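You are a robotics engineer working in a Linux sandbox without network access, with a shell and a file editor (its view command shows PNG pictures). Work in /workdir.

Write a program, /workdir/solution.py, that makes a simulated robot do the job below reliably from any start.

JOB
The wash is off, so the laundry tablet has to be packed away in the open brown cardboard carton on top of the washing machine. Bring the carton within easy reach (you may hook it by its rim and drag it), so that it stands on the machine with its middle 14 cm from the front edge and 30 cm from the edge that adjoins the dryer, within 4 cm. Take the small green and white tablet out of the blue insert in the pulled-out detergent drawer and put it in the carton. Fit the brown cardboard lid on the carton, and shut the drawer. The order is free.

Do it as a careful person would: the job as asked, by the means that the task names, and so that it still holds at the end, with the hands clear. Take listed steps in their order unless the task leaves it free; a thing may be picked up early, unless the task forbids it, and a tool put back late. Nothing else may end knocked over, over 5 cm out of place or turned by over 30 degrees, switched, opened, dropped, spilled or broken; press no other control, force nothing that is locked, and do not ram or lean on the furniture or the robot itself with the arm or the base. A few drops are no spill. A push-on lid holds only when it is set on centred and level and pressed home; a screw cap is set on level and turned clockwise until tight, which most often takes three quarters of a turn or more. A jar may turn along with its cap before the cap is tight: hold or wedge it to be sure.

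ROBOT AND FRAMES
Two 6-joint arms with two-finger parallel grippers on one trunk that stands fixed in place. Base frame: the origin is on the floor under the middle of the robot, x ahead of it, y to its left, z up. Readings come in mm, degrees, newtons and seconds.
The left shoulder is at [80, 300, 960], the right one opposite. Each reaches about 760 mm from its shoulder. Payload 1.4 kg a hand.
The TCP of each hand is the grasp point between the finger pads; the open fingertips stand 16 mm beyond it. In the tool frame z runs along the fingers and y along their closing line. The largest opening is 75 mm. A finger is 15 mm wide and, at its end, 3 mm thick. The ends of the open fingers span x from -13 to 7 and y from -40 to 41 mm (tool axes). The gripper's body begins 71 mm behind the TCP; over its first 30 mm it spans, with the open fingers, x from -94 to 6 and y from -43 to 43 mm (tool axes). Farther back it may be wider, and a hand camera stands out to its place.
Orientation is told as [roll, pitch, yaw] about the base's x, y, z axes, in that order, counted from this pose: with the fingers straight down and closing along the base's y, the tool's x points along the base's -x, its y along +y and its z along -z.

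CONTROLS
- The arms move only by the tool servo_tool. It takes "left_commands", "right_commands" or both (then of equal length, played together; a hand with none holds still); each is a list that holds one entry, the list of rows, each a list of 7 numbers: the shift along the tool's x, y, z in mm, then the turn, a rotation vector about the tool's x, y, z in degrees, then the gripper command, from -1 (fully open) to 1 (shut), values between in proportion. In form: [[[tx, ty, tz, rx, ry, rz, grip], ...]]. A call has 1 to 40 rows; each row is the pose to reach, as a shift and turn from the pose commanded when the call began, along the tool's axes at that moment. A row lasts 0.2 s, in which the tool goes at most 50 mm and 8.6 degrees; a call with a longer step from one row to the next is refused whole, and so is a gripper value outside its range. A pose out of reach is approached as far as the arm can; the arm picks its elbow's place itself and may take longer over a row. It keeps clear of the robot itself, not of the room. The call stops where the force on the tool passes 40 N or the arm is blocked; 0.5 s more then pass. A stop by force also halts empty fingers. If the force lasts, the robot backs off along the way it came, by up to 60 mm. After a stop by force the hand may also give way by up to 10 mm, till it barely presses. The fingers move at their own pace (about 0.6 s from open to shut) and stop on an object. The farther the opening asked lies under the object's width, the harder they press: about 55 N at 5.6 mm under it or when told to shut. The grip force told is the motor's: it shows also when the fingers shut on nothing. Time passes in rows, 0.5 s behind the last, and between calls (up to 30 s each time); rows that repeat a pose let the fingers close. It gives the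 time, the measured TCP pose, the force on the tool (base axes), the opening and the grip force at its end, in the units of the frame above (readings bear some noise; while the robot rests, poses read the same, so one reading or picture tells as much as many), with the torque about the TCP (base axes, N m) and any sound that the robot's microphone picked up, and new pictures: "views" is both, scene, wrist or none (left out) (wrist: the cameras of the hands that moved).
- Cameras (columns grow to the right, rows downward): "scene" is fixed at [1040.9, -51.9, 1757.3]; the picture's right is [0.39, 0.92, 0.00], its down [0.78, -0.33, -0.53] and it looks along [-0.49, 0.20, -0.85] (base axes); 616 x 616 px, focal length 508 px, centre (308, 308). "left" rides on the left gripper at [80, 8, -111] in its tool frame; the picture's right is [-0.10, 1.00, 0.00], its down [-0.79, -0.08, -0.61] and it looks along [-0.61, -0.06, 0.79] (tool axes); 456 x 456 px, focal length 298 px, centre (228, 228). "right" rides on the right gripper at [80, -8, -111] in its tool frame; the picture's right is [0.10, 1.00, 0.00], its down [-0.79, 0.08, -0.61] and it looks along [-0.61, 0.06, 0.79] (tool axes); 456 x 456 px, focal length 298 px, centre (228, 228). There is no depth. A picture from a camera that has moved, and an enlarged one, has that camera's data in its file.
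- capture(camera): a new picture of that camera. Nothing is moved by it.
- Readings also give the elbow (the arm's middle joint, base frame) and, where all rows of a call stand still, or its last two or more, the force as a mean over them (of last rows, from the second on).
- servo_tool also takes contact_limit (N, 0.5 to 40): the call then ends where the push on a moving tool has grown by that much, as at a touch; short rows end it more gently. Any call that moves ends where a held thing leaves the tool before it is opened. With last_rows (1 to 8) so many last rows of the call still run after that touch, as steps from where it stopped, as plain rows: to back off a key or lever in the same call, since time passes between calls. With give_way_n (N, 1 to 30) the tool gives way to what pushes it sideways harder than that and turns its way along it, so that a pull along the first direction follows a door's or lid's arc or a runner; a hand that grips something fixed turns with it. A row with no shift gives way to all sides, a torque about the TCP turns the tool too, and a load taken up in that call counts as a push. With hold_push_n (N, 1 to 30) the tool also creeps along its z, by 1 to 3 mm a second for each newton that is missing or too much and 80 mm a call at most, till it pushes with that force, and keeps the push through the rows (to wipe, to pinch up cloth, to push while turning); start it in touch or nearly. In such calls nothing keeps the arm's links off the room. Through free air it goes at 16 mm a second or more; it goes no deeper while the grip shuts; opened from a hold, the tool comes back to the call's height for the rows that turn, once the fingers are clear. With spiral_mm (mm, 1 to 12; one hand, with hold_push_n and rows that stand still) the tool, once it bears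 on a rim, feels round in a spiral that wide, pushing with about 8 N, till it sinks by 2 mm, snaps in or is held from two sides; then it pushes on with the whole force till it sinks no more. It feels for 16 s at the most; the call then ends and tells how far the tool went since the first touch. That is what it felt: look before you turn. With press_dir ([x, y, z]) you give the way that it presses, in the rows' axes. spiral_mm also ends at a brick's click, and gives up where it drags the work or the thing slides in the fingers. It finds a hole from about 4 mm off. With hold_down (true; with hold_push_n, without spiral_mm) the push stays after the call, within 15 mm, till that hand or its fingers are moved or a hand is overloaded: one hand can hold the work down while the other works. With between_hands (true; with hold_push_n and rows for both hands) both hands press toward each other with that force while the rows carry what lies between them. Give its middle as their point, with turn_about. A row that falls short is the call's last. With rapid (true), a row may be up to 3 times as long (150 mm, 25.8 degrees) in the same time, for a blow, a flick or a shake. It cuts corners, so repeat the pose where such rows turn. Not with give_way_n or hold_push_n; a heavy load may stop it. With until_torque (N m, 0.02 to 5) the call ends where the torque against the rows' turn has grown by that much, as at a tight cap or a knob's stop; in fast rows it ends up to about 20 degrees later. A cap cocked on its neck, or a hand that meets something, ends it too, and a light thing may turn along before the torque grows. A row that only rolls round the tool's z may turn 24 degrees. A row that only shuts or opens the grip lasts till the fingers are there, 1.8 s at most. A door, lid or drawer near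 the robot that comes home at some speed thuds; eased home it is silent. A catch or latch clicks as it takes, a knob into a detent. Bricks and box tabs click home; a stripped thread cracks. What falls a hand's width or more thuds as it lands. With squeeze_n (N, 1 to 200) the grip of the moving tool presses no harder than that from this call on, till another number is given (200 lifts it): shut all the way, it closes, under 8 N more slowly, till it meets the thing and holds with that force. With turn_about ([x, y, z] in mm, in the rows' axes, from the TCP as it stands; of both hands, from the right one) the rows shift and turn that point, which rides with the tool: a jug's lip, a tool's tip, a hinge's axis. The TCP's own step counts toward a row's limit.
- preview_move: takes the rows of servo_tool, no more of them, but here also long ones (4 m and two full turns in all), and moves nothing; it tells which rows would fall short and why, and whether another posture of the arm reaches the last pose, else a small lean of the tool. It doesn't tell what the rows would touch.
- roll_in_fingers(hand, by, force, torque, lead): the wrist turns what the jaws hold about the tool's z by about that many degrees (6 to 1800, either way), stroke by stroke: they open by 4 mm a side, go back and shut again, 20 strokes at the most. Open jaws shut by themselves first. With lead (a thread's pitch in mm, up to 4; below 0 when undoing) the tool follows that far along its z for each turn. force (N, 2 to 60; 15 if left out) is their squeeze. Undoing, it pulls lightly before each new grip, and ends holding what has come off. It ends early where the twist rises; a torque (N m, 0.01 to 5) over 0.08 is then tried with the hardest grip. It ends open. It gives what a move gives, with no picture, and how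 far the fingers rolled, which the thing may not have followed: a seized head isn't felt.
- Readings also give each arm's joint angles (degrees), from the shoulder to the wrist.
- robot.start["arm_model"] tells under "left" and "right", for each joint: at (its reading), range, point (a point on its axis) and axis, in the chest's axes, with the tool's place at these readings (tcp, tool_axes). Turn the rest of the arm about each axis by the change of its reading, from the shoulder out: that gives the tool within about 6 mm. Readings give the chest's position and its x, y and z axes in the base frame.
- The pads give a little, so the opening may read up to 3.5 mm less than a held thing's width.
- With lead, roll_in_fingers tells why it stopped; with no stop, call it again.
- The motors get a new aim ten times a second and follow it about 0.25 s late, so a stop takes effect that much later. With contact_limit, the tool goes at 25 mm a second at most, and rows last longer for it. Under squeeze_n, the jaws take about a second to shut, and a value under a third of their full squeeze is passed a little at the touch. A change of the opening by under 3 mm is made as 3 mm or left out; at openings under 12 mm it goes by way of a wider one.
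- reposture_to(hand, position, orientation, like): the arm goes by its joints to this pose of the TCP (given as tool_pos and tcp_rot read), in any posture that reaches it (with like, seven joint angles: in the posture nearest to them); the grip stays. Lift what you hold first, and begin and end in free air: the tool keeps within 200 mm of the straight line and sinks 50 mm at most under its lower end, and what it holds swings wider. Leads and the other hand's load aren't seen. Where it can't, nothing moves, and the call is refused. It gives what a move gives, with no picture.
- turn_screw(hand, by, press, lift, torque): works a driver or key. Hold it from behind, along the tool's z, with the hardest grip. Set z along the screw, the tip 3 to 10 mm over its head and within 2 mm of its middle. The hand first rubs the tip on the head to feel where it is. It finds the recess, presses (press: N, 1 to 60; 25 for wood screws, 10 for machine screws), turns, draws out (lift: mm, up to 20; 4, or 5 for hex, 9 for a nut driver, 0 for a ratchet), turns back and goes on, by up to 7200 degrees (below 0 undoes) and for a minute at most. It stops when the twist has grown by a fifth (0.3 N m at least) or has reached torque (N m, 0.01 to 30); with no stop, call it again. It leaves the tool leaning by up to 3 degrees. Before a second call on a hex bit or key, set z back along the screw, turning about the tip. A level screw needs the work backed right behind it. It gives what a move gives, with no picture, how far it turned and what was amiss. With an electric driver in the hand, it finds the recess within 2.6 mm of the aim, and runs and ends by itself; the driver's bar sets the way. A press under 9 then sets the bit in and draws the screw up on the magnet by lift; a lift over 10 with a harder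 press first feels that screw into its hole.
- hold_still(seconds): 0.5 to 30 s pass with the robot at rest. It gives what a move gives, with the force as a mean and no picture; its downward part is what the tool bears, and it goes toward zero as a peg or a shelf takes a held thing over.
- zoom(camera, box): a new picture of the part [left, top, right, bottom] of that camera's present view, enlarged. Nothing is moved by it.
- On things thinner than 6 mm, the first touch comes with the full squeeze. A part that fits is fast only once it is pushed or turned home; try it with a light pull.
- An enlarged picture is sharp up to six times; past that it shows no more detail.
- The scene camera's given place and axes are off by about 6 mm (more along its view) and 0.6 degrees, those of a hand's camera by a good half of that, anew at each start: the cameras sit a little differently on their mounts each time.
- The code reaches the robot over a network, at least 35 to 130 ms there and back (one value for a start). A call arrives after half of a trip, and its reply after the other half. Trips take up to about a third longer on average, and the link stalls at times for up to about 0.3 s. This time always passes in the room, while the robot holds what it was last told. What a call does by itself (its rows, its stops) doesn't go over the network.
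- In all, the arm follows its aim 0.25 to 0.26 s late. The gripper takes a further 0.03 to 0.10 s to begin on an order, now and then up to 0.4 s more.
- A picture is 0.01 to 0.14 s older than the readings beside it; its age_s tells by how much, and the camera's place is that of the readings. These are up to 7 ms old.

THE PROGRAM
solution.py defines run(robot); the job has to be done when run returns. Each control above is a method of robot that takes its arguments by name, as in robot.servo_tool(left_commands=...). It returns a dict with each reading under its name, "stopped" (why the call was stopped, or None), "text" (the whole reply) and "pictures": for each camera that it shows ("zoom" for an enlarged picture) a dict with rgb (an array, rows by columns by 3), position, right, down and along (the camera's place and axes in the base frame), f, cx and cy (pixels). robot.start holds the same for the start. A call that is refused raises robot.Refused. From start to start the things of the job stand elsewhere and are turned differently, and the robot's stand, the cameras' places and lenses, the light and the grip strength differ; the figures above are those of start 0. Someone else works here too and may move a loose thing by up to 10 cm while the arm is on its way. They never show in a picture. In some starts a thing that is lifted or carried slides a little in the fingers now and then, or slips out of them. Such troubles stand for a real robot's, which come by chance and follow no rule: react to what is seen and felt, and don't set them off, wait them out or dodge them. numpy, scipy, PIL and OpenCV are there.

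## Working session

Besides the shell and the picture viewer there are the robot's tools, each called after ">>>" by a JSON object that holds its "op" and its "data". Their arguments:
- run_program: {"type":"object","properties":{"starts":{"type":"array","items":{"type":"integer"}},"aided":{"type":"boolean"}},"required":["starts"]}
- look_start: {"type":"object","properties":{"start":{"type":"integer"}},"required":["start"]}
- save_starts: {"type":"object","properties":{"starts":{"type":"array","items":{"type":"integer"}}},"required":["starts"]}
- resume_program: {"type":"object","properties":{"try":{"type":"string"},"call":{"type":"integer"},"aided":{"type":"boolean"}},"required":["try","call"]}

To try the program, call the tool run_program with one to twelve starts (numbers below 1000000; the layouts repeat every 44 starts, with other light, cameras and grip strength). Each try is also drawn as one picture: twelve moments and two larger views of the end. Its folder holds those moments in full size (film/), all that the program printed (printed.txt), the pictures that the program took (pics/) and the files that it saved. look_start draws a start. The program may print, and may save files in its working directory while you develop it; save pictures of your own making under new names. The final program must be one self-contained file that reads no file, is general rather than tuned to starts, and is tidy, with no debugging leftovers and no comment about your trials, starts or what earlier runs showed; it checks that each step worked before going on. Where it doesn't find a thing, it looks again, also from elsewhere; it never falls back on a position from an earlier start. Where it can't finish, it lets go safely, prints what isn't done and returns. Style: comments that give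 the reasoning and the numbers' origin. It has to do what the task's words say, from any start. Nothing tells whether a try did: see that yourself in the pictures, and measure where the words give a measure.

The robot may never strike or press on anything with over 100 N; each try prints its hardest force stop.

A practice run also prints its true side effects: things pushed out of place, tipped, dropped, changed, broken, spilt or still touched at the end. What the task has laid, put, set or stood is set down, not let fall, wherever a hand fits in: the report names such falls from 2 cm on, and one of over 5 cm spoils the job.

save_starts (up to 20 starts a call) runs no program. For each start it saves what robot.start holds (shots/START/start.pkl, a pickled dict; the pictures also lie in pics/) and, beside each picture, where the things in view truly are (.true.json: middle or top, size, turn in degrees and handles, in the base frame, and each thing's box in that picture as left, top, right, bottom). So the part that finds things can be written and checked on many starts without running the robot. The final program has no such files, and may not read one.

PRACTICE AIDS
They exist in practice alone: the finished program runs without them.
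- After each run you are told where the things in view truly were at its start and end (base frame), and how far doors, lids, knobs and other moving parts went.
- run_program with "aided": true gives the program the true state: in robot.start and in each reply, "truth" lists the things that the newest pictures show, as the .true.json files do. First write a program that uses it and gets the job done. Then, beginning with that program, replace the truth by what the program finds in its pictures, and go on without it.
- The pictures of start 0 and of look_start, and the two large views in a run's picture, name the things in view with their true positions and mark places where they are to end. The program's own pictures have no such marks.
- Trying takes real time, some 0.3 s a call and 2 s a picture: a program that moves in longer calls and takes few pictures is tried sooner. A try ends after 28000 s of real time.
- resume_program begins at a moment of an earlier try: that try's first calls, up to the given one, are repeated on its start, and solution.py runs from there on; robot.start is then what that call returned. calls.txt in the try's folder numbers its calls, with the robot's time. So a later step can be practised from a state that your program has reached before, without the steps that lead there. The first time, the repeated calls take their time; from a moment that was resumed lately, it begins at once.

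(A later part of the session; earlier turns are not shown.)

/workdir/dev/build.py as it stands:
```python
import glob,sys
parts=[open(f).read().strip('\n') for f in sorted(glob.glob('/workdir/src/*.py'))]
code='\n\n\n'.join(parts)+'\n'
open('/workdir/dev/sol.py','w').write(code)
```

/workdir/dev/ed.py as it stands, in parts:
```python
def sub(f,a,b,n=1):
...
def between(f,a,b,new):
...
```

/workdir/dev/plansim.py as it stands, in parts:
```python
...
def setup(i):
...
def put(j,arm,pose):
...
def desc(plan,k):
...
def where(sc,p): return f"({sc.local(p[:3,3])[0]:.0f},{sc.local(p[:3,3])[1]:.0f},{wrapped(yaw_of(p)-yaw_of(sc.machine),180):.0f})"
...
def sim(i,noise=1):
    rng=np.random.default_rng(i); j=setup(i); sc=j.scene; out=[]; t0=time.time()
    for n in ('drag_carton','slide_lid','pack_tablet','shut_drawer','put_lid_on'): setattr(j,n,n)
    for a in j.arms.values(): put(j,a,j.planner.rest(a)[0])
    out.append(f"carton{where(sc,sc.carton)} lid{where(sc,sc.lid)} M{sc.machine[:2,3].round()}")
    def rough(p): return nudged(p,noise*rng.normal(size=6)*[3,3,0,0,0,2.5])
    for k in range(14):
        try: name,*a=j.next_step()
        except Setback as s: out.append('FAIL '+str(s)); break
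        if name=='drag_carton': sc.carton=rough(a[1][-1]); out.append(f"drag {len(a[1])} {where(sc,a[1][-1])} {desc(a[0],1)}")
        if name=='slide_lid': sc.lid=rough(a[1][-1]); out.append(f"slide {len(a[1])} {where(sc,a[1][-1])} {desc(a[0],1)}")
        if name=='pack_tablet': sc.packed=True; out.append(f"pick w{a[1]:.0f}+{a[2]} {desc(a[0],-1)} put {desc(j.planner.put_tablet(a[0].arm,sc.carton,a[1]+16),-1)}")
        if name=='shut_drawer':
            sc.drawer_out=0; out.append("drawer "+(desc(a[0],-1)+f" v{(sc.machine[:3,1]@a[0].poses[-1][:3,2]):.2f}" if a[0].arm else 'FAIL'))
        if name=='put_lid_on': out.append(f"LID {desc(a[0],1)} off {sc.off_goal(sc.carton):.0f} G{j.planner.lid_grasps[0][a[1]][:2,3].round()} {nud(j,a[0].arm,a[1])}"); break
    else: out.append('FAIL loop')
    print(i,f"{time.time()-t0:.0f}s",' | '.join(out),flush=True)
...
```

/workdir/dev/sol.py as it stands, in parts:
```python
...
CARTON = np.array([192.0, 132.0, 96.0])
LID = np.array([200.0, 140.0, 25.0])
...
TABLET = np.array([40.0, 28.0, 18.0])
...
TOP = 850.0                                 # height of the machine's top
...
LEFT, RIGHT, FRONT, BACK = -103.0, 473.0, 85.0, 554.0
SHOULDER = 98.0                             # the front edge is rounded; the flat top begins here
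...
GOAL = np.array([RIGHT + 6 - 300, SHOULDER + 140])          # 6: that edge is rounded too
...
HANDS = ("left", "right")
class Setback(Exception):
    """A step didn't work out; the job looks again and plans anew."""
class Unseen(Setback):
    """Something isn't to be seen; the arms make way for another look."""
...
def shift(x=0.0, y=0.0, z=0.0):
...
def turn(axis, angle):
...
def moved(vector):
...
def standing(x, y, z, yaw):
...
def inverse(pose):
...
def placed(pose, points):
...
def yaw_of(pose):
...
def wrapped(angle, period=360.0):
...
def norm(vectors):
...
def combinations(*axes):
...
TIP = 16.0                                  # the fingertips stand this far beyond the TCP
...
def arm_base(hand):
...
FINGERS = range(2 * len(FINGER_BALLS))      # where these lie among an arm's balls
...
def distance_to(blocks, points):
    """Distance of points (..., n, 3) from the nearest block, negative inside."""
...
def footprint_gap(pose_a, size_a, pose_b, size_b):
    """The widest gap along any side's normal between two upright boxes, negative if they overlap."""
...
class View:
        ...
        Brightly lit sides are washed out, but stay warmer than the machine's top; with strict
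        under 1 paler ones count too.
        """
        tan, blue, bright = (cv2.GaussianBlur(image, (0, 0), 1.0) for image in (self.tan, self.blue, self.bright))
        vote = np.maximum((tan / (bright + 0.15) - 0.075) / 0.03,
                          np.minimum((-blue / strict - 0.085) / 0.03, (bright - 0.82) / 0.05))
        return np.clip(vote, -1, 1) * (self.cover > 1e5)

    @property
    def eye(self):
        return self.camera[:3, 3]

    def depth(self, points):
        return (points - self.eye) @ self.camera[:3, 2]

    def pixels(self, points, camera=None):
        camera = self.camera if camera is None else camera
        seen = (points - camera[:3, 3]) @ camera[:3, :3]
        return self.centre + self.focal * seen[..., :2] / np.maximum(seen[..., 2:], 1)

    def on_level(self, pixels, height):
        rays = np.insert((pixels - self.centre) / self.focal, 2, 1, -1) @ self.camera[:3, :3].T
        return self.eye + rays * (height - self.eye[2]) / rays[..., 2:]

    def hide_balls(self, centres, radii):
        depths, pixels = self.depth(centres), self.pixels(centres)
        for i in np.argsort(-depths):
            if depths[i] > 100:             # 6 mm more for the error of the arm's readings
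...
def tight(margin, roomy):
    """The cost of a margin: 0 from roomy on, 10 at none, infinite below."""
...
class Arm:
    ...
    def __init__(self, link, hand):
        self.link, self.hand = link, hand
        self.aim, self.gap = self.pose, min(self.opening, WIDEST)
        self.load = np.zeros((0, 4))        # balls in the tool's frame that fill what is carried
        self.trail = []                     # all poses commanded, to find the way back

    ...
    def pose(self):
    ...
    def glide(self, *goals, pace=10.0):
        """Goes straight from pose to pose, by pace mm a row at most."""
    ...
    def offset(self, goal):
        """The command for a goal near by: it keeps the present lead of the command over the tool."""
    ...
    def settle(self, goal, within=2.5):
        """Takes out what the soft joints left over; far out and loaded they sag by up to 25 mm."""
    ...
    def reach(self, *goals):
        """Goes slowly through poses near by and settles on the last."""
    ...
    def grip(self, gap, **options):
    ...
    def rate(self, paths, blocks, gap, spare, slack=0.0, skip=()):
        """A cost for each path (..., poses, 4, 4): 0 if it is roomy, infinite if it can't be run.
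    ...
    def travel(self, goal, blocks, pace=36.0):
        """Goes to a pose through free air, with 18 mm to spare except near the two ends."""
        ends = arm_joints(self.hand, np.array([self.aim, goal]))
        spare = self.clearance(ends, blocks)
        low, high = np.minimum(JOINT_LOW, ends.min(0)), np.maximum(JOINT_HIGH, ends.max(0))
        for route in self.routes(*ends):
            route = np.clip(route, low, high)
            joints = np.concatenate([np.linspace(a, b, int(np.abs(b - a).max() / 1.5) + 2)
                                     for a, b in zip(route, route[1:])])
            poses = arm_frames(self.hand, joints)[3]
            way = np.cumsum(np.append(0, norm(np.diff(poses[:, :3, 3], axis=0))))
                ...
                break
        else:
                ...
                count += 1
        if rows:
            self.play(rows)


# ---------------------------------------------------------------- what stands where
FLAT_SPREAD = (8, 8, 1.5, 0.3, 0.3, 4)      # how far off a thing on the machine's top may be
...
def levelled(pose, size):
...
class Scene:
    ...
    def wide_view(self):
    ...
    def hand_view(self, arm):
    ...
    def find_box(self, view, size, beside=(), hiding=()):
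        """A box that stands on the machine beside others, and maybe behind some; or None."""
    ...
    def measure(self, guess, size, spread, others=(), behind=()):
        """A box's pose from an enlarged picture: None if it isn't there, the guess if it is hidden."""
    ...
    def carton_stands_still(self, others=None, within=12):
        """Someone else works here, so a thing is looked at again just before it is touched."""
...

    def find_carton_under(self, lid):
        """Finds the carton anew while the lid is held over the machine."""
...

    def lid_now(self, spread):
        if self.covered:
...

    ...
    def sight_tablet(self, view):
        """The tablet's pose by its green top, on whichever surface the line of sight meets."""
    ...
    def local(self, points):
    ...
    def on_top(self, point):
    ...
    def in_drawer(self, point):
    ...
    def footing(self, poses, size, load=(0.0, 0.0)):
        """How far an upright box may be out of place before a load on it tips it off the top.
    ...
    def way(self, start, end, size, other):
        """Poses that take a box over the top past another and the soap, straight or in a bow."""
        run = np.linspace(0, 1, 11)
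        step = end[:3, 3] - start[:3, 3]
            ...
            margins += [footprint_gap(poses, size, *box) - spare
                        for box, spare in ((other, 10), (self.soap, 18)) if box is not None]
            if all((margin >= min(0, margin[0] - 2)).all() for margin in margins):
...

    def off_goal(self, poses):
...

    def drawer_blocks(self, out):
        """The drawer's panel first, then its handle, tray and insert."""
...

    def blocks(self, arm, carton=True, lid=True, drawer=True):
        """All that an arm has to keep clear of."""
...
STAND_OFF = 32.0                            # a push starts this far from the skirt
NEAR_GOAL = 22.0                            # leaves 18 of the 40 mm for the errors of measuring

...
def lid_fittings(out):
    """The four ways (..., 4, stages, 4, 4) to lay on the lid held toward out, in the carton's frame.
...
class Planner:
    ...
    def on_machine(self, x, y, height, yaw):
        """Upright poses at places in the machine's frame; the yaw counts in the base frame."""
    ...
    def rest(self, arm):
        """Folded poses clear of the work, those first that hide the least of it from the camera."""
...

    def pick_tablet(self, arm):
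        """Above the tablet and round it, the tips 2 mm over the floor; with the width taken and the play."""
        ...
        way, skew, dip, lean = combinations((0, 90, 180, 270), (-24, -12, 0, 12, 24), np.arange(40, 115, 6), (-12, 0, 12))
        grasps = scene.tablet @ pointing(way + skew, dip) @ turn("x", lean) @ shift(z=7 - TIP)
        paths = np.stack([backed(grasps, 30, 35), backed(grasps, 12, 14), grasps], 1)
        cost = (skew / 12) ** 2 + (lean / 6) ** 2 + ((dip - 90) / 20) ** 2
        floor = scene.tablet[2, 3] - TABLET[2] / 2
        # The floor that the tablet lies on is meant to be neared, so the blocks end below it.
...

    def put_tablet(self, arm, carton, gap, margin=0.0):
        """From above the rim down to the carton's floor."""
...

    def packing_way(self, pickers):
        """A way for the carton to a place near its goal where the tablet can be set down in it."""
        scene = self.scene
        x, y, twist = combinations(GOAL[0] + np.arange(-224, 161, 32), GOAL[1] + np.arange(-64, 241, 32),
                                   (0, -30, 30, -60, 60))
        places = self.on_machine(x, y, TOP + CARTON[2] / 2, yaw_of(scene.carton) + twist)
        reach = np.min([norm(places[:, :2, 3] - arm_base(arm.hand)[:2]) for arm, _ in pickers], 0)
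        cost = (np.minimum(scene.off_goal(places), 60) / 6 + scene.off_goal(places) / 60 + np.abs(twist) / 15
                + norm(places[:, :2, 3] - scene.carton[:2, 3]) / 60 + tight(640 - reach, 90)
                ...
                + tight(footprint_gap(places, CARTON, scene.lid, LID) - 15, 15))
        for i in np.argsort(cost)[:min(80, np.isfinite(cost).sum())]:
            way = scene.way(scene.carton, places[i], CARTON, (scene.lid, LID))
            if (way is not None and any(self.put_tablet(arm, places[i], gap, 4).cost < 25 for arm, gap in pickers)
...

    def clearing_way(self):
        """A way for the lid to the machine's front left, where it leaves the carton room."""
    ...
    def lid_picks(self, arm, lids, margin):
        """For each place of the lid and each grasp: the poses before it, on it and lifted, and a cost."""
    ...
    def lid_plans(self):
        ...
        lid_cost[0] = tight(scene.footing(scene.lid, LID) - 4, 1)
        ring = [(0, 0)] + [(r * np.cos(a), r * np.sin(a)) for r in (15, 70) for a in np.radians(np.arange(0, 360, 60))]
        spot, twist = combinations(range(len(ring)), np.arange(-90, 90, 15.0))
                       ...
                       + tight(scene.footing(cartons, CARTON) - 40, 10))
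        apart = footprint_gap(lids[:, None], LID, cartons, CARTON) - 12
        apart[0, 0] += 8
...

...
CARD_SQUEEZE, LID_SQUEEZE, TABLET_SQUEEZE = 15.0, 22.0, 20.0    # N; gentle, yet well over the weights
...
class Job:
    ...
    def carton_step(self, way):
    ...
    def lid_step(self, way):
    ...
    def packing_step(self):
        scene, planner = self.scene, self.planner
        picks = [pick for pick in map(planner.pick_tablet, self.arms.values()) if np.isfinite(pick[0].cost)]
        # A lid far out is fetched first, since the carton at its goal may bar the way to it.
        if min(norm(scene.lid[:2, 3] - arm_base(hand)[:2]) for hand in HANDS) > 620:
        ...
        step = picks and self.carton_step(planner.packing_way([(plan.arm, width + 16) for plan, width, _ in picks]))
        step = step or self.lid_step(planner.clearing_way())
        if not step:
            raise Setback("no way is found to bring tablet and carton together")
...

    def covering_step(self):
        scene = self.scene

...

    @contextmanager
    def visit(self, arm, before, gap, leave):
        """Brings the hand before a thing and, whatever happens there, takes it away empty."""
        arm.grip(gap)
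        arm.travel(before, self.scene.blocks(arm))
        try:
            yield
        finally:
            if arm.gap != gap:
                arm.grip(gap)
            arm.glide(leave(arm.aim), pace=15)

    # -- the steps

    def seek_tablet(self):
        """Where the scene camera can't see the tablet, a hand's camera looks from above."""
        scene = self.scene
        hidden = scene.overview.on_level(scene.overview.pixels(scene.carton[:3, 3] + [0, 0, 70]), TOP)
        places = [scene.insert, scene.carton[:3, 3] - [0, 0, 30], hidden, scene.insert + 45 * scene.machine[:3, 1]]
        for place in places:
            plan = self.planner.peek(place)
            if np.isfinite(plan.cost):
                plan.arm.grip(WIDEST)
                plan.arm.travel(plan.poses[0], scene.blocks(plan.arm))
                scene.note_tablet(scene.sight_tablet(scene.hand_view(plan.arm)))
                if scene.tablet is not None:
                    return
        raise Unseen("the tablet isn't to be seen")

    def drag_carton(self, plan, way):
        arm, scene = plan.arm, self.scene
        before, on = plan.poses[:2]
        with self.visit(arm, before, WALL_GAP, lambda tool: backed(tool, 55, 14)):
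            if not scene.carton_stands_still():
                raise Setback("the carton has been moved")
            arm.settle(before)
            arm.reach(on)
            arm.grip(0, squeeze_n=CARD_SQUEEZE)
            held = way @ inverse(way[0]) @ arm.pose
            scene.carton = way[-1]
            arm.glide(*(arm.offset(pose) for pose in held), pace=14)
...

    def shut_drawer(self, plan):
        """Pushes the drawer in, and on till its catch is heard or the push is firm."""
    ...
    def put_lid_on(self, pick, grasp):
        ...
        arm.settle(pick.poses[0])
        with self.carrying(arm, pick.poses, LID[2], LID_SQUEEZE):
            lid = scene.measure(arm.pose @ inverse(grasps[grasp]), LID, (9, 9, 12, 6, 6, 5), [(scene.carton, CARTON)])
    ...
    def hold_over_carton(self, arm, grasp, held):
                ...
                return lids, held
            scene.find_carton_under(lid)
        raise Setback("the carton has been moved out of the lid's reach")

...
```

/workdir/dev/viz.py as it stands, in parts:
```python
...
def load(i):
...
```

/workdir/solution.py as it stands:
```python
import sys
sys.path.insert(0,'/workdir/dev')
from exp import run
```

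```bash
cd /workdir; echo "import sys; sys.path.insert(0,'/workdir/dev'); from wrap import run" > solution.py; cd dev; cat ed.py; cat > e1.py <<'EOF'
from ed import *
# staging
sub(S,'''    def drawer_blocks(self, out):''','''    @property
    def stage(self):
        """Where the open carton is to stand.  Fitting the lid pushes it on by about 14 mm, and a
        shut carton is far easier pushed than pulled, so this is short of the goal."""
        goal = placed(self.machine, [[*GOAL, TOP]])[0]
        toward = min((arm_base(hand) - goal for hand in HANDS), key=norm) * [1, 1, 0]
        return goal + 14 * toward / norm(toward)

    def off_stage(self, poses):
        return norm(poses[..., :2, 3] - self.stage[:2])

    def drawer_blocks(self, out):''')
sub(P,"NEAR_GOAL = 22.0                            # leaves 18 of the 40 mm for the errors of measuring",
"""NEAR_GOAL = 24.0                            # leaves 16 of the 40 mm for the errors of measuring
NEAR_STAGE = 15.0""")
sub(P,'''        cost = (np.minimum(scene.off_goal(places), 60) / 6 + scene.off_goal(places) / 60 + np.abs(twist) / 15''',
'''        cost = (np.minimum(scene.off_stage(places), 60) / 6 + scene.off_stage(places) / 60 + np.abs(twist) / 15''')
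sub(P,'''        x, y, twist = combinations(GOAL[0] + np.arange(-224, 161, 32), GOAL[1] + np.arange(-64, 241, 32),
                                   (0, -30, 30, -60, 60))
''','''        stage = scene.local(scene.stage)
        x, y, twist = combinations(stage[0] + np.arange(-224, 161, 32), stage[1] + np.arange(-64, 241, 32),
                                   (0, -30, 30, -60, 60))
''')
between(P,"        ring = [(0, 0)] +","        apart = footprint_gap(lids[:, None]",'''        # Failing all places at the stage, the lid is put on nearer to the robot.
        stage, goal = scene.stage, scene.machine @ shift(*GOAL)
        toward = np.degrees(np.arctan2(*(stage - goal[:3, 3])[1::-1]))
        ring = [(0, 0), *((10, way) for way in range(0, 360, 90)), *((60, way) for way in (-60, -30, 0, 30, 60))]
        spot, twist = combinations(range(len(ring)), np.arange(-90, 90, 15.0))
        radius, way = np.array(ring)[spot].T
        spots = placed(moved(stage) @ turn("z", toward + way) @ shift(radius), [[0, 0, CARTON[2] / 2]])[:, 0]
        cartons = np.concatenate([[scene.carton], standing(*spots.T, yaw_of(scene.carton) + twist)])
        off = scene.off_stage(cartons)
        carton_cost = (np.append(0, 20 + np.abs(twist) / 8) + off / 4 + 45 * (off > NEAR_STAGE)
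                       + tight(scene.footing(cartons, CARTON) - 40, 10))
        if scene.beyond_goal(scene.carton) > NEAR_GOAL:
            carton_cost[0] += 100
''')
sub(S,'''    def drawer_blocks(self, out):''','''    def beyond_goal(self, pose):
        """How far a thing would have to be pulled toward the robot."""
        goal = placed(self.machine, [[*GOAL, TOP]])[0]
        return (pose[:3, 3] - goal) @ (goal - self.stage) / norm(goal - self.stage)

    def drawer_blocks(self, out):''')
# trail
sub(M,'''        self.trail = []                     # all poses commanded, to find the way back''','''        self.trail = [self.aim]             # the poses commanded since the hand was last in free air''')
sub(M,'''        if rows:
            self.play(rows)
''','''        if rows:
            self.play(rows)
        self.trail = [self.aim]
''')
between(J,'''    @contextmanager
    def carrying(''','''    def shut_drawer(''','''    @contextmanager
    def carrying(self, arm, poses, width, squeeze, blocks):
        """Takes a thing by the poses (before, on, lifted); if its step fails, the thing is put back."""
        before, on, lifted = poses
        gap = arm.gap
        arm.reach(on)
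        before, on, lifted = arm.offset(before), arm.aim, arm.offset(lifted)
        try:
            arm.grip(0, squeeze_n=squeeze)
            if abs(arm.opening - width) > 7:
                raise Setback("the fingers missed")
            arm.glide(lifted)
        except Setback:
            arm.grip(gap)
            arm.glide(before)
            raise
        try:
            arm.trail = [arm.aim]
            yield
        except Setback:
            arm.glide(*arm.trail[::-1], pace=20)
            if arm.gap == 0 and arm.opening > 8:
                arm.travel(lifted, blocks(), pace=25)
                arm.glide(on)
                arm.grip(gap)
                arm.glide(before)
            raise
        finally:
            arm.load = arm.load[:0]

    def pack_tablet(self, plan, width, play, relay=None):
        """Takes the tablet to the carton, or by the poses of a relay to where the other hand can get it."""
        arm, scene = plan.arm, self.scene
        down = self.planner.put_tablet(arm, scene.carton, width + 16).poses if relay is None else relay
        expected, scene.tablet = scene.tablet, None
        arm.grip(width + play)
        arm.travel(plan.poses[0], scene.blocks(arm))
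        arm.settle(plan.poses[0])
        # The hand's camera shares the hand's error, so it tells best where the fingers must go.
        seen = scene.sight_tablet(scene.hand_view(arm))
        if seen is None or norm(seen[:3, 3] - expected[:3, 3]) > 28:
            raise Setback("the tablet isn't where it was")
        fix = moved(seen[:3, 3] - expected[:3, 3])
        print("hand fix", fix[:2, 3].round(1), wrapped(yaw_of(seen) - yaw_of(expected), 180).round())
        above, near, on = fix @ plan.poses
        entry, *down = fix @ down
        arm.reach(above, near)
        with self.carrying(arm, (above, on, above), width, TABLET_SQUEEZE, lambda: scene.blocks(arm)):
            arm.load = np.array([[0, 0, TIP - 7, 20.0]])
            arm.travel(entry, scene.blocks(arm), pace=28)
            if not scene.carton_stands_still():
                scene.find_carton()
                raise Setback("the carton has been moved")
            arm.settle(entry)
            arm.reach(*down)
            scene.packed = relay is None and arm.opening > 8
            arm.grip(width + 14)
            arm.glide(*(arm.offset(pose) for pose in [*down[-2::-1], entry]), pace=12)

''')
sub(J,"with self.carrying(arm, pick.poses, LID[2], LID_SQUEEZE):","with self.carrying(arm, pick.poses, LID[2], LID_SQUEEZE, lambda: scene.blocks(arm, lid=False)):")
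sub(J,'''            scene.find_carton_under(lid)
''','''            scene.find_carton(lid)
            # An open carton is easily fetched back, a shut one isn't; but the lid needs its place to wait in.
            if (scene.off_stage(scene.carton) > 25 and scene.beyond_goal(scene.carton) > -20
                    and footprint_gap(scene.carton, CARTON, scene.lid, LID) > 12):
                break
''')
sub(J,'''raise Setback("the carton has been moved out of the lid's reach")''','''raise Setback("the carton has been moved too far to put the lid on")''')
between(S,"    def find_carton_under(","    def lid_now(",'''    def find_carton(self, lid=None):
        """Finds the carton anew while a hand is at work, maybe with the lid in it."""
        lid = [(self.lid if lid is None else lid, LID)]
        found = self.find_box(self.wide_view(), CARTON, hiding=lid)
        found = None if found is None else self.measure(found, CARTON, FLAT_SPREAD, lid)
        if found is None:
            raise Unseen("the carton isn't to be seen any more")
        self.carton = levelled(found, CARTON)

''')
# relay
sub(P,'''    def pick_tablet(self, arm):''','''    def pick_tablet(self, arm, tablet):''')
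sub(P,"grasps = scene.tablet @ pointing","grasps = tablet @ pointing")
sub(P,"floor = scene.tablet[2, 3] - TABLET[2] / 2","floor = tablet[2, 3] - TABLET[2] / 2")
sub(P,'''    def packing_way(self, pickers):''','''    def relay_tablet(self, pick, gap):
        """From above down to a free place on the machine's top where the other hand can take it."""
        scene, arm = self.scene, pick.arm
        other = next(a for a in self.arms if a is not arm)
        x, y, yaw = combinations(np.arange(LEFT + 45, RIGHT - 40, 25), np.arange(SHOULDER + 45, 400, 25), np.arange(0, 360, 20))
        places = self.on_machine(x, y, TOP + TABLET[2] / 2, yaw)
        things = [(scene.carton, CARTON), (scene.lid, LID)] + [scene.soap] * (scene.soap is not None)
        cost = (tight(distance_to(things, places[:, :3, 3]) - 45, 40)
                + tight(640 - norm(places[:, :2, 3] - arm_base(other.hand)[:2]), 250))
        places, cost = places[np.isfinite(cost)], cost[np.isfinite(cost)]
        paths = shift(z=np.array([55, 25, 3])) @ (places @ inverse(scene.tablet) @ pick.poses[-1])[:, None]
        cost += arm.rate(paths, scene.blocks(arm), gap, 10, skip=FINGERS)
        for i in np.argsort(cost)[:min(30, np.isfinite(cost).sum())]:
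            if self.pick_tablet(other, places[i])[0].cost < 25:
                return paths[i]
        return None

    def packing_way(self, pickers):''')
sub(J,"        picks = [pick for pick in map(planner.pick_tablet, self.arms.values()) if np.isfinite(pick[0].cost)]\n",
"""        picks = [planner.pick_tablet(arm, scene.tablet) for arm in self.arms.values()]
        picks = [pick for pick in picks if np.isfinite(pick[0].cost)]
""")
sub(J,'''        step = step or self.lid_step(planner.clearing_way())
        if not step:''','''        if not step and picks and scene.in_drawer(scene.tablet[:3, 3]):
            plan, width, play = min(picks, key=lambda pick: pick[0].cost)
            relay = planner.relay_tablet(plan, width + 16)
            step = relay is not None and (self.pack_tablet, plan, width, play, relay)
        step = step or self.lid_step(planner.clearing_way())
        if not step:''')
EOF
python3 e1.py && python3 build.py && python3 - <<'EOF'
import re
s=open('plansim.py').read()
s=s.replace("        if name=='pack_tablet': sc.packed=True;","        if name=='pack_tablet' and len(a)>3:\n            t=a[3][-1]@inverse(a[0].poses[-1])@sc.tablet; sc.tablet=rough(levelled(t,TABLET)); out.append(f\"RELAY {where(sc,t)} {desc(a[0],-1)}\"); continue\n        if name=='pack_tablet': sc.packed=True;")
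open('plansim.py','w').write(s)
EOF
OMP_NUM_THREADS=1 timeout 550 python3 plansim.py '[2,13,26]'
```

```text
def sub(f,a,b,n=1):
    f='/workdir/'+f; s=open(f).read(); assert s.count(a)>=1,(f,a); open(f,'w').write(s.replace(a,b,n))
def between(f,a,b,new):
    f='/workdir/'+f; s=open(f).read(); i=s.index(a); j=s.index(b,i) if b else len(s); open(f,'w').write(s[:i]+new+s[j:])
H,A,V,M,S,P,J=('src/'+n+'.py' for n in '10_head 20_arm 30_vision 40_motion 50_scene 60_plan 70_job'.split())
2 1s carton(221,357,-37) lid(-35,415,-75) M[ 554. -108.] | RELAY (-58,143,40) r c7 dip64 q[54, 25, -71] | drag 11 (5,177,83) l c10 dip27 q[22, -30, 17] | FAIL no way is found to bring tablet and carton together
13 4s carton(254,316,20) lid(5,286,46) M[ 504. -108.] | slide 11 (-40,230,46) l c0 dip78 q[61, -1, 4] | drag 11 (5,466,80) l c4 dip33 q[32, 22, -16] | pick w40+20 l c17 dip52 q[36, 27, -41] put l c5 dip65 q[38, -11, 25] | drawer r c6 dip30 q[20, 56, -29] v0.87 | drag 11 (175,239,79) l c2 dip33 q[-9, -7, 5] | LID r c9 dip12 q[-70, -32, -82] off 6 G[-97.  38.] fit1 N0/inf/0/9
26 4s carton(201,410,-3) lid(-23,469,71) M[ 554. -108.] | RELAY (-58,143,40) r c7 dip64 q[54, 25, -71] | drag 8 (61,248,39) l c2 dip33 q[26, -9, 6] | pick w40+26 l c2 dip70 q[51, -6, 18] put l c9 dip58 q[38, 2, 42] | drawer r c7 dip30 q[12, 51, -16] v0.85 | drag 11 (165,241,41) l c2 dip39 q[13, -23, 20] | slide 11 (-67,400,71) l c0 dip78 q[63, -1, 6] | LID r c5 dip12 q[-53, 21, -95] off 11 G[-97.  20.] fit0 N0/inf/0/inf
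```

```bash
cd /workdir/dev; cat > e1.py <<'EOF'
from ed import *
sub(S,'''        """Poses that take a box over the top past another and the soap, straight or in a bow."""
''','''        """Poses that take a box over the top past another and the small things, straight or in a bow."""
        loose = self.tablet is not None and not self.packed and self.tablet[2, 3] < TOP + TABLET[2]
        tablet = (self.tablet, TABLET) if loose and self.on_top(self.tablet[:3, 3]) else None
''')
sub(S,"for box, spare in ((other, 10), (self.soap, 18)) if box is not None]","for box, spare in ((other, 10), (self.soap, 18), (tablet, 35)) if box is not None]")
EOF
python3 e1.py && python3 build.py && (OMP_NUM_THREADS=1 timeout 570 python3 plansim.py 'range(0,22)' > /tmp/p1.txt & OMP_NUM_THREADS=1 timeout 570 python3 plansim.py 'range(22,44)' > /tmp/p2.txt; wait); cat /tmp/p1.txt /tmp/p2.txt | sed -E 's/ q\[[^]]*\]//g; s/ dip[0-9]+//g'
```

```text
0 1s carton(340,452,-14) lid(-16,413,-89) M[404. -58.] | drag 11 (165,241,46) l c6 | pick w40+20 l c9 put l c6 | drawer r c6 v0.87 | slide 11 (-67,430,-89) l c1 | LID r c16 off 14 G[ 97. -56.] fit2 N0/11/1/19
1 2s carton(289,335,-84) lid(13,388,-34) M[454.  -8.] | drag 11 (133,176,66) l c3 | pick w40+20 l c10 put l c7 | drawer r c5 v0.88 | slide 11 (-67,340,-34) l c0 | drag 11 (165,240,-68) l c2 | LID r c5 off 16 G[-31. -67.] fit0 N0/2/2/inf
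2 1s carton(221,357,-37) lid(-35,415,-75) M[ 554. -108.] | RELAY (-58,143,40) r c7 | slide 11 (40,290,-75) l c3 | FAIL no way is found to bring tablet and carton together
3 2s carton(268,416,8) lid(-12,257,73) M[404. -58.] | pick w40+20 l c9 put l c12 | drawer r c6 v0.87 | slide 11 (-57,370,73) l c0 | drag 11 (165,241,8) l c2 | drag 11 (175,239,7) l c1 | LID r c11 off 5 G[-97.  40.] fit2 N0/1/3/inf
4 3s carton(211,382,-65) lid(-8,463,83) M[504. -58.] | drag 11 (101,241,55) l c2 | pick w40+20 l c14 put l c7 | drawer r c6 v0.87 | drag 11 (165,241,55) l c2 | slide 11 (-57,400,83) l c0 | LID r c10 off 16 G[ 97. -56.] fit0 N0/inf/0/26
5 2s carton(274,482,-6) lid(2,400,-50) M[593.  38.] | slide 11 (-40,190,-50) r c27 | drag 11 (190,229,24) r c2 | pick w40+20 r c16 put r c9 | drawer l c2 v0.97 | slide 11 (10,134,-50) r c25 | drag 11 (190,229,51) r c2 | LID l c1 off 16 G[97.  0.] fit0 N0/1/inf/7
6 2s carton(328,453,-19) lid(7,309,13) M[404. -58.] | drag 11 (197,465,-49) l c12 | pick w40+20 l c9 put l c9 | drawer r c6 v0.87 | slide 11 (-57,370,13) l c0 | drag 11 (165,241,-46) l c1 | LID r c10 off 17 G[-85. -67.] fit1 N0/18/1/11
7 2s carton(292,411,6) lid(-14,451,61) M[454.  -8.] | drag 11 (165,272,66) l c4 | pick w40+20 l c10 put l c9 | drawer r c5 v0.88 | slide 11 (-57,400,61) l c0 | drag 11 (165,240,64) l c1 | LID r c5 off 14 G[-97.  20.] fit0 N0/inf/0/11
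8 2s carton(155,451,86) lid(-30,405,-78) M[454.  -8.] | pick w40+20 l c10 put l c11 | drawer r c5 v0.88 | slide 11 (-10,144,-78) l c0 | drag 11 (165,240,86) l c2 | LID r c5 off 17 G[97. 20.] fit0 N0/inf/0/7
9 2s carton(265,335,-8) lid(-28,310,-5) M[504.  42.] | slide 11 (-40,190,-5) l c0 | drag 11 (37,430,-8) l c2 | pick w40+20 l c10 put l c9 | drawer r c3 v0.93 | drag 11 (175,238,-4) l c2 | LID r c11 off 9 G[85. 67.] fit0 N6/inf/0/6
10 1s carton(235,296,56) lid(-25,420,74) M[454.  -8.] | drag 11 (165,240,56) l c2 | pick w40+20 l c10 put l c8 | drawer r c5 v0.88 | slide 11 (-67,400,74) l c1 | LID r c6 off 17 G[-97.  39.] fit0 N0/inf/0/15
11 2s carton(248,436,-17) lid(9,418,13) M[454.  -8.] | drag 11 (37,208,-47) l c2 | pick w40+20 l c10 put l c8 | drawer r c5 v0.88 | slide 11 (-67,400,13) l c1 | drag 11 (165,240,-33) l c1 | LID r c8 off 12 G[85. 67.] fit0 N0/inf/0/12
12 1s carton(236,437,34) lid(-20,346,-76) M[404. -58.] | pick w40+20 l c9 put l c10 | drawer r c6 v0.87 | slide 11 (-10,144,-76) l c0 | drag 11 (165,241,79) l c2 | LID r c7 off 16 G[-97.  -1.] fit2 N0/inf/0/9
13 4s carton(254,316,20) lid(5,286,46) M[ 504. -108.] | slide 11 (-40,230,46) l c0 | drag 11 (5,466,80) l c4 | pick w40+20 l c17 put l c5 | drawer r c6 v0.87 | drag 11 (175,239,79) l c2 | LID r c9 off 6 G[-97.  38.] fit1 N0/inf/0/9
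14 1s carton(256,287,-23) lid(22,231,-64) M[593.  38.] | slide 11 (-20,170,-64) r c12 | pick w40+20 r c16 put r c10 | drawer l c2 v0.97 | drag 11 (190,229,-38) r c1 | LID l c8 off 14 G[ 97. -55.] fit0 N1/6/0/inf
15 2s carton(356,349,87) lid(18,194,58) M[593.  38.] | slide 11 (-60,230,58) r c24 | pick w40+20 r c16 put r c8 | drawer l c2 v0.97 | slide 11 (-10,154,60) r c24 | drag 11 (190,229,87) r c1 | LID l c2 off 13 G[97. 19.] fit1 N0/0/inf/inf
16 2s carton(329,439,2) lid(13,241,44) M[ 454. -108.] | drag 11 (134,466,-28) l c3 | pick w40+20 l c14 put l c9 | drawer r c6 v0.87 | slide 11 (-57,370,44) l c0 | drag 11 (166,242,-14) l c2 | LID r c6 off 16 G[97. -2.] fit0 N1/0/6/inf
17 2s carton(260,485,9) lid(40,440,-84) M[ 454. -108.] | drag 11 (70,242,9) l c5 | pick w40+20 l c14 put l c7 | drawer r c6 v0.87 | slide 11 (-67,430,-84) l c0 | drag 11 (166,242,-51) l c1 | LID r c8 off 22 G[-29.  67.] fit0 N0/13/1/inf
18 1s carton(256,421,-53) lid(-20,373,84) M[404. 142.] | drag 11 (165,236,-83) l c2 | pick w28+26 l c8 put l c4 | drawer r c2 v0.97 | slide 11 (-10,154,84) l c1 | LID r c8 off 16 G[-97.  38.] fit3 N5/inf/2/7
19 1s carton(265,425,-33) lid(-29,423,-73) M[404. 142.] | drag 11 (165,236,-63) l c2 | pick w28+26 l c8 put l c6 | drawer r c2 v0.97 | slide 11 (10,134,-73) l c0 | LID r c6 off 15 G[ 59. -67.] fit0 N1/10/5/inf
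20 3s carton(337,337,8) lid(49,187,-80) M[404.  42.] | drag 11 (197,335,-52) l c2 | pick w40+20 l c9 put l c6 | drawer r c3 v0.93 | slide 11 (-10,144,-80) l c0 | drag 11 (165,239,82) l c1 | LID r c3 off 16 G[-97.  -1.] fit0 N0/inf/1/9
21 1s carton(354,466,88) lid(78,343,-60) M[468. 315.] | drag 11 (261,207,58) l c2 | pick w40+20 l c9 put l c10 | drawer r c12 v0.77 | FAIL no way is found to put the lid on
22 2s carton(223,453,35) lid(-23,388,-86) M[404. 142.] | drag 11 (165,236,35) l c2 | pick w28+26 l c8 put l c3 | drawer r c2 v0.97 | drag 11 (165,236,76) l c2 | slide 11 (-10,144,-86) l c0 | LID r c4 off 11 G[97.  0.] fit1 N1/inf/0/11
23 1s carton(308,484,-88) lid(-17,416,45) M[404.  42.] | drag 11 (165,239,-88) l c2 | pick w40+20 l c9 put l c4 | drawer r c3 v0.93 | slide 11 (-37,220,45) l c0 | LID r c12 off 12 G[ 97. -39.] fit4 N0/inf/2/9
24 1s carton(263,388,-32) lid(-44,397,-90) M[454.  -8.] | drag 11 (165,240,88) l c2 | pick w40+20 l c10 put l c10 | drawer r c5 v0.88 | slide 11 (10,154,-90) l c0 | LID r c6 off 10 G[97.  1.] fit0 N0/inf/0/6
25 2s carton(236,435,37) lid(-14,272,14) M[454.  -8.] | pick w40+20 l c10 put l c28 | drawer r c5 v0.88 | slide 11 (-37,310,14) l c0 | drag 11 (165,240,52) l c2 | LID r c5 off 11 G[97. -1.] fit0 N0/inf/1/26
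26 2s carton(201,410,-3) lid(-23,469,71) M[ 554. -108.] | RELAY (-58,143,40) r c7 | slide 11 (-20,290,71) l c1 | FAIL no way is found to bring tablet and carton together
27 0s carton(191,404,72) lid(-21,338,81) M[468. 315.] | pick w40+20 l c9 put l c6 | drawer r c12 v0.77 | FAIL no way is found to put the lid on
28 2s carton(330,443,-18) lid(13,409,-63) M[404. -58.] | drag 11 (165,209,12) l c2 | pick w40+20 l c9 put l c7 | drawer r c6 v0.87 | slide 11 (-57,370,-63) l c0 | drag 11 (165,241,-31) l c1 | LID r c10 off 12 G[-31. -67.] fit0 N0/inf/1/9
29 0s carton(252,467,68) lid(31,434,-77) M[468. 315.] | pick w40+20 l c9 put l c11 | drawer r c12 v0.77 | FAIL no way is found to put the lid on
30 2s carton(344,406,44) lid(1,377,-34) M[404. -58.] | drag 11 (165,209,44) l c2 | pick w40+20 l c9 put l c4 | drawer r c6 v0.87 | slide 11 (-37,370,-34) l c0 | drag 11 (165,241,-85) l c2 | LID r c8 off 13 G[62. 67.] fit0 N0/1/4/inf
31 1s carton(217,355,-3) lid(-19,373,18) M[454.  -8.] | drag 11 (165,240,57) l c2 | pick w40+20 l c10 put l c9 | drawer r c5 v0.88 | slide 11 (-37,310,18) l c0 | LID r c5 off 15 G[97. -1.] fit0 N0/inf/0/15
32 2s carton(227,465,37) lid(-9,216,46) M[ 454. -108.] | drag 11 (134,434,37) l c2 | pick w40+20 l c14 put l c8 | drawer r c6 v0.87 | slide 11 (-47,310,46) l c0 | drag 11 (166,242,17) l c2 | LID r c7 off 11 G[-97.  20.] fit1 N0/3/1/inf
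33 2s carton(272,336,-78) lid(75,458,79) M[404. -58.] | drag 11 (165,209,-78) l c2 | pick w40+20 l c9 put l c6 | drawer r c6 v0.87 | drag 11 (175,239,75) l c1 | slide 11 (-10,164,79) l c0 | LID r c7 off 5 G[97. 20.] fit0 N0/inf/1/9
34 2s carton(257,442,-28) lid(-28,425,-5) M[404.  42.] | drag 11 (165,271,-88) l c2 | pick w40+20 l c9 put l c4 | drawer r c3 v0.93 | slide 11 (-57,340,-5) l c0 | drag 11 (165,239,-29) l c1 | LID r c6 off 14 G[60. 67.] fit0 N0/inf/1/11
35 2s carton(242,335,-78) lid(1,466,-24) M[ 454. -108.] | drag 11 (134,242,-78) l c2 | pick w40+20 l c14 put l c7 | drawer r c6 v0.87 | slide 11 (-47,430,-24) l c0 | drag 11 (166,242,-78) l c1 | LID r c7 off 8 G[-61. -67.] fit0 N0/2/2/inf
36 3s carton(363,379,31) lid(26,327,47) M[404. -58.] | drag 11 (197,273,61) l c4 | pick w40+20 l c9 put l c6 | drawer r c6 v0.87 | slide 11 (-57,370,47) l c0 | drag 11 (165,241,61) l c1 | LID r c12 off 15 G[-97.  20.] fit1 N0/inf/0/11
37 1s carton(188,481,-90) lid(16,181,-33) M[ 454. -108.] | pick w40+20 l c14 put l c11 | drawer r c7 v0.85 | slide 11 (-67,370,-33) l c0 | drag 11 (166,242,-90) l c2 | LID r c6 off 21 G[31. 67.] fit0 N0/1/6/inf
38 2s carton(312,472,11) lid(6,354,-6) M[ 454. -108.] | drag 11 (38,178,11) l c4 | pick w28+20 r c5 put r c5 | drawer r c6 v0.87 | slide 11 (-37,400,-6) l c0 | drag 11 (166,242,15) l c1 | LID r c10 off 15 G[-98. -17.] fit0 N0/2/2/inf
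39 2s carton(202,348,35) lid(-11,327,84) M[454. -58.] | drag 11 (133,177,65) l c2 | pick w40+20 l c11 put l c8 | drawer r c6 v0.87 | drag 11 (165,241,81) l c2 | slide 11 (-10,154,84) l c1 | LID r c5 off 15 G[97.  1.] fit0 N0/inf/0/9
40 2s carton(254,428,42) lid(-21,400,-78) M[504. -58.] | drag 11 (69,177,42) l c3 | pick w40+20 l c14 put l c6 | drawer r c6 v0.88 | slide 11 (-67,340,-78) l c0 | drag 11 (165,241,84) l c2 | LID r c4 off 13 G[ -1. -67.] fit0 N0/0/6/inf
41 3s carton(230,422,83) lid(19,373,82) M[ 504. -108.] | slide 11 (-40,230,82) l c0 | drag 11 (101,434,-67) l c2 | pick w40+20 l c17 put l c5 | drawer r c6 v0.87 | slide 11 (-67,250,85) l c0 | drag 11 (165,242,-64) l c2 | LID r c6 off 14 G[ -2. -67.] fit0 N0/9/0/inf
42 2s carton(327,373,-51) lid(13,379,-38) M[454.  -8.] | drag 11 (133,176,69) l c4 | pick w40+20 l c10 put l c7 | drawer r c5 v0.88 | slide 11 (-57,340,-38) l c0 | drag 11 (165,240,-69) l c2 | LID r c6 off 15 G[-31. -67.] fit0 N0/1/3/inf
43 1s carton(281,457,51) lid(-12,440,-22) M[454.  -8.] | drag 11 (165,240,21) l c2 | pick w40+20 l c10 put l c9 | drawer r c5 v0.88 | slide 11 (-57,310,-22) l c0 | LID r c17 off 14 G[-58. -68.] fit3 N5/inf/0/2
```

```bash
cd /workdir/dev; cat > e1.py <<'EOF'
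from ed import *
sub(P,'''        # Failing all places at the stage, the lid is put on nearer to the robot.
''','''        # Failing all places at the stage, the lid is put on near it, or well short of it.
''')
sub(P,"ring = [(0, 0), *((10, way) for way in range(0, 360, 90)), *((60, way) for way in (-60, -30, 0, 30, 60))]",
"ring = [(0, 0), *itertools.product((10, 24), range(0, 360, 60)), *((60, way) for way in (-70, -35, 0, 35, 70))]")
sub(P,'''        """From above down to a free place on the machine's top where the other hand can take it."""
        scene, arm = self.scene, pick.arm
        other = next(a for a in self.arms if a is not arm)
''','''        """From above down to a free place on the machine's top where the other hand can take it."""
        scene, arm = self.scene, pick.arm
''')
sub(P,"def relay_tablet(self, pick, gap):","def relay_tablet(self, pick, gap, other):")
sub(P,'''    def packing_way(self, pickers):''','''    def packing_way(self, pickers, relay=None):''')
sub(P,'''        for i in np.argsort(cost)[:min(80, np.isfinite(cost).sum())]:
            way = scene.way(scene.carton''','''        if relay is not None:
            cost += tight(footprint_gap(places, CARTON, relay[-1], 0 * TABLET) - 55, 20)
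        for i in np.argsort(cost)[:min(80, np.isfinite(cost).sum())]:
            way = scene.way(scene.carton''')
between(J,"        if not step and picks and scene.in_drawer(","        step = step or self.lid_step(planner.clearing_way())",'''        if not step and picks:
            step = self.relay_step(*min(picks, key=lambda pick: pick[0].cost))
''')
sub(J,'''    def covering_step(self):''','''    def relay_step(self, plan, width, play):
        """Where one hand reaches the tablet and only the other the carton, it is passed by way of the top."""
        scene, planner = self.scene, self.planner
        other = next(arm for arm in self.arms.values() if arm is not plan.arm)
        relay = planner.relay_tablet(plan, width + 16, other)
        if relay is None or norm(relay[-1, :3, 3] - scene.tablet[:3, 3]) < 40:
            return None
        if planner.put_tablet(other, scene.carton, TABLET[0] + 16).cost < np.inf:
            return self.pack_tablet, plan, width, play, relay
        return self.carton_step(planner.packing_way([(other, TABLET[0] + 16)], relay))

    def covering_step(self):''')
EOF
python3 e1.py && python3 build.py && OMP_NUM_THREADS=1 timeout 570 python3 plansim.py '[2,26,21,27,29]' | sed -E 's/ q\[[^]]*\]//g'
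```

```text
2 1s carton(221,357,-37) lid(-35,415,-75) M[ 554. -108.] | slide 11 (-20,190,-75) l c1 dip65 | FAIL no way is found to bring tablet and carton together
26 1s carton(201,410,-3) lid(-23,469,71) M[ 554. -108.] | slide 11 (-60,230,71) l c0 dip78 | FAIL no way is found to bring tablet and carton together
21 1s carton(354,466,88) lid(78,343,-60) M[468. 315.] | drag 11 (261,207,58) l c2 dip39 | pick w40+20 l c9 dip88 put l c10 dip52 | drawer r c12 dip0 v0.77 | slide 11 (10,164,-60) l c0 dip78 | drag 11 (189,237,-34) l c2 dip45 | LID l c67 dip12 off 3 G[ 87. -67.] fit8 N3/inf/2/11
27 0s carton(191,404,72) lid(-21,338,81) M[468. 315.] | pick w40+20 l c9 dip88 put l c6 dip65 | drawer r c12 dip0 v0.77 | FAIL no way is found to put the lid on
29 1s carton(252,467,68) lid(31,434,-77) M[468. 315.] | pick w40+20 l c9 dip88 put l c11 dip52 | drawer r c12 dip0 v0.77 | slide 11 (-10,144,-77) l c0 dip78 | drag 11 (189,237,-37) l c7 dip21 | LID l c75 dip12 off 11 G[-88.  67.] fit8 N2/inf/1/13
```

```bash
cd /workdir/dev; cat > t7.py <<'EOF'
from plansim import *
for i in (27,21):
    j=setup(i); sc=j.scene; pl=j.planner; sc.packed=True; sc.drawer_out=0
    for a in j.arms.values(): put(j,a,pl.rest(a)[0])
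    grasps,outs,gc=pl.lid_grasps
    x, y = np.hstack([combinations(np.arange(-50, 151, 20.0), np.arange(124, 185, 10.0)),
                          combinations(np.arange(-77, -20, 10.0), np.arange(190, 460, 30.0))])
    lids = pl.on_machine(x, y, TOP + LID[2] / 2, yaw_of(sc.lid)); lids=lids[sc.footing(lids,LID)>=23]
    for arm in j.arms.values():
        picks,pc=pl.lid_picks(arm,lids,4); use=np.flatnonzero(np.isfinite(pc).any(0))
        print(i,arm.hand,len(use))
        if not len(use): continue
        use=use[np.argsort(pc.min(0)[use])[:70]]
        for dv in (60,40,20,0,-20,-40,-60):
            row=[]
            for du in (-60,-40,-20,0,20,40,60):
                tw=np.arange(-90,90,15.)
                cs=pl.on_machine(GOAL[0]+du+0*tw,GOAL[1]+dv+0*tw,TOP+48,yaw_of(sc.machine)+tw)
                paths=cs[:,None,None,None]@lid_fittings(outs[use])[:,:,(0,1,3)]@grasps[use,None,None]
                fc=arm.rate(paths,sc.blocks(arm)[:1],25,8,6).min(-1)+pc.min(0)[use]
                k=np.unravel_index(np.argmin(fc),fc.shape); row.append(f"{fc[k]:4.0f}@{tw[k[0]]:4.0f}({np.isfinite(fc.min(1)).sum():2d})")
            print(dv,*row)
EOF
OMP_NUM_THREADS=1 python3 t7.py; cat > t8.py <<'EOF'
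from plansim import *
for i in (2,26):
    j=setup(i); sc=j.scene; pl=j.planner
    for a in j.arms.values(): put(j,a,pl.rest(a)[0])
    L,R=j.arms['left'],j.arms['right']
    p=pl.pick_tablet(R,sc.tablet); print(pl.pick_tablet(L,sc.tablet)[0].cost,p[0].cost)
    r=pl.relay_tablet(p[0],56,L); print(where(sc,r[-1]))
    for v in range(470,140,-32):
        print(v,*[f"{min(pl.put_tablet(L,pl.on_machine(np.array([u]),np.array([v]),TOP+48,yaw_of(sc.carton)+t)[0],56,4).cost for t in (0,30,-30,60,-60)):4.0f}" for u in range(-27,140,32)])
    print(pl.packing_way([(L,56)]) is None, pl.packing_way([(L,56)],r) is None)
EOF
OMP_NUM_THREADS=1 python3 t8.py
```

```text
27 left 8
60  inf@ -90( 0)  inf@ -90( 0)  inf@ -90( 0)  inf@ -90( 0)  inf@ -90( 0)  inf@ -90( 0)   30@ -60( 1)
40  inf@ -90( 0)  inf@ -90( 0)  inf@ -90( 0)  inf@ -90( 0)  inf@ -90( 0)  inf@ -90( 0)   23@ -60( 1)
20  inf@ -90( 0)  inf@ -90( 0)  inf@ -90( 0)  inf@ -90( 0)  inf@ -90( 0)   22@ -60( 1)   18@ -60( 2)
0  inf@ -90( 0)  inf@ -90( 0)  inf@ -90( 0)  inf@ -90( 0)  inf@ -90( 0)   21@ -60( 1)   19@ -60( 2)
-20  inf@ -90( 0)  inf@ -90( 0)  inf@ -90( 0)  inf@ -90( 0)  inf@ -90( 0)  inf@ -90( 0)   21@ -60( 1)
-40  inf@ -90( 0)  inf@ -90( 0)  inf@ -90( 0)  inf@ -90( 0)  inf@ -90( 0)  inf@ -90( 0)   22@ -75( 1)
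-60  inf@ -90( 0)  inf@ -90( 0)  inf@ -90( 0)  inf@ -90( 0)  inf@ -90( 0)  inf@ -90( 0)   20@ -75( 1)
27 right 31
60  inf@ -90( 0)  inf@ -90( 0)  inf@ -90( 0)  inf@ -90( 0)  inf@ -90( 0)  inf@ -90( 0)  inf@ -90( 0)
40  inf@ -90( 0)  inf@ -90( 0)  inf@ -90( 0)  inf@ -90( 0)  inf@ -90( 0)  inf@ -90( 0)  inf@ -90( 0)
20  inf@ -90( 0)  inf@ -90( 0)  inf@ -90( 0)  inf@ -90( 0)  inf@ -90( 0)  inf@ -90( 0)  inf@ -90( 0)
0  inf@ -90( 0)  inf@ -90( 0)  inf@ -90( 0)  inf@ -90( 0)  inf@ -90( 0)  inf@ -90( 0)  inf@ -90( 0)
-20  inf@ -90( 0)  inf@ -90( 0)  inf@ -90( 0)  inf@ -90( 0)  inf@ -90( 0)  inf@ -90( 0)  inf@ -90( 0)
-40  inf@ -90( 0)  inf@ -90( 0)  inf@ -90( 0)  inf@ -90( 0)  inf@ -90( 0)  inf@ -90( 0)  inf@ -90( 0)
-60  inf@ -90( 0)  inf@ -90( 0)  inf@ -90( 0)  inf@ -90( 0)  inf@ -90( 0)  inf@ -90( 0)  inf@ -90( 0)
21 left 6
60  inf@ -90( 0)  inf@ -90( 0)  inf@ -90( 0)  inf@ -90( 0)   25@ -30( 1)   21@ -30( 1)   19@ -30( 3)
40  inf@ -90( 0)  inf@ -90( 0)  inf@ -90( 0)  inf@ -90( 0)   24@ -30( 1)   18@ -30( 2)   15@ -30( 2)
20  inf@ -90( 0)  inf@ -90( 0)  inf@ -90( 0)   24@ -30( 1)   20@ -30( 1)   16@ -30( 2)   13@ -30( 2)
0  inf@ -90( 0)  inf@ -90( 0)  inf@ -90( 0)   18@ -30( 1)   15@ -30( 1)   14@ -30( 2)   13@ -30( 2)
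-20  inf@ -90( 0)  inf@ -90( 0)  inf@ -90( 0)   18@ -30( 1)   16@ -30( 1)   14@ -30( 2)   13@ -30( 3)
-40  inf@ -90( 0)  inf@ -90( 0)  inf@ -90( 0)  inf@ -90( 0)   16@ -30( 2)   15@ -30( 2)   13@ -45( 3)
-60  inf@ -90( 0)  inf@ -90( 0)  inf@ -90( 0)  inf@ -90( 0)   17@ -45( 2)   14@ -45( 3)   12@ -45( 3)
21 right 16
60  inf@ -90( 0)  inf@ -90( 0)  inf@ -90( 0)  inf@ -90( 0)  inf@ -90( 0)  inf@ -90( 0)  inf@ -90( 0)
40  inf@ -90( 0)  inf@ -90( 0)  inf@ -90( 0)  inf@ -90( 0)  inf@ -90( 0)  inf@ -90( 0)  inf@ -90( 0)
20  inf@ -90( 0)  inf@ -90( 0)  inf@ -90( 0)  inf@ -90( 0)  inf@ -90( 0)  inf@ -90( 0)  inf@ -90( 0)
0  inf@ -90( 0)  inf@ -90( 0)  inf@ -90( 0)  inf@ -90( 0)  inf@ -90( 0)  inf@ -90( 0)  inf@ -90( 0)
-20  inf@ -90( 0)  inf@ -90( 0)  inf@ -90( 0)  inf@ -90( 0)  inf@ -90( 0)  inf@ -90( 0)  inf@ -90( 0)
-40  inf@ -90( 0)  inf@ -90( 0)  inf@ -90( 0)  inf@ -90( 0)  inf@ -90( 0)  inf@ -90( 0)  inf@ -90( 0)
-60  inf@ -90( 0)  inf@ -90( 0)  inf@ -90( 0)  inf@ -90( 0)  inf@ -90( 0)  inf@ -90( 0)  inf@ -90( 0)
inf 7.359133133873181
(-61,140,40)
470  inf  inf  inf  inf  inf  inf
438    9   10   10   20  inf  inf
406    8    9    9   17  inf  inf
374    8    9    9   17  inf  inf
342    7    8    8   24  inf  inf
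310    9   10    9  inf  inf  inf
278  inf   11   11  inf  inf  inf
246  inf  inf   25  inf  inf  inf
214  inf  inf  inf  inf  inf  inf
182   10   14  inf  inf  inf  inf
150    9   18  inf  inf  inf  inf
False True
inf 7.359133133873181
(-61,140,40)
470    9   10   10   23  inf  inf
438    8    8    8   17  inf  inf
406    8    9    9   16  inf  inf
374    8   10   10  inf  inf  inf
342    7    8    8   20  inf  inf
310    9    9    9  inf  inf  inf
278   10   11   12  inf  inf  inf
246  inf  inf  inf  inf  inf  inf
214   12  inf  inf  inf  inf  inf
182   11  inf  inf  inf  inf  inf
150   10   14  inf  inf  inf  inf
False True
```

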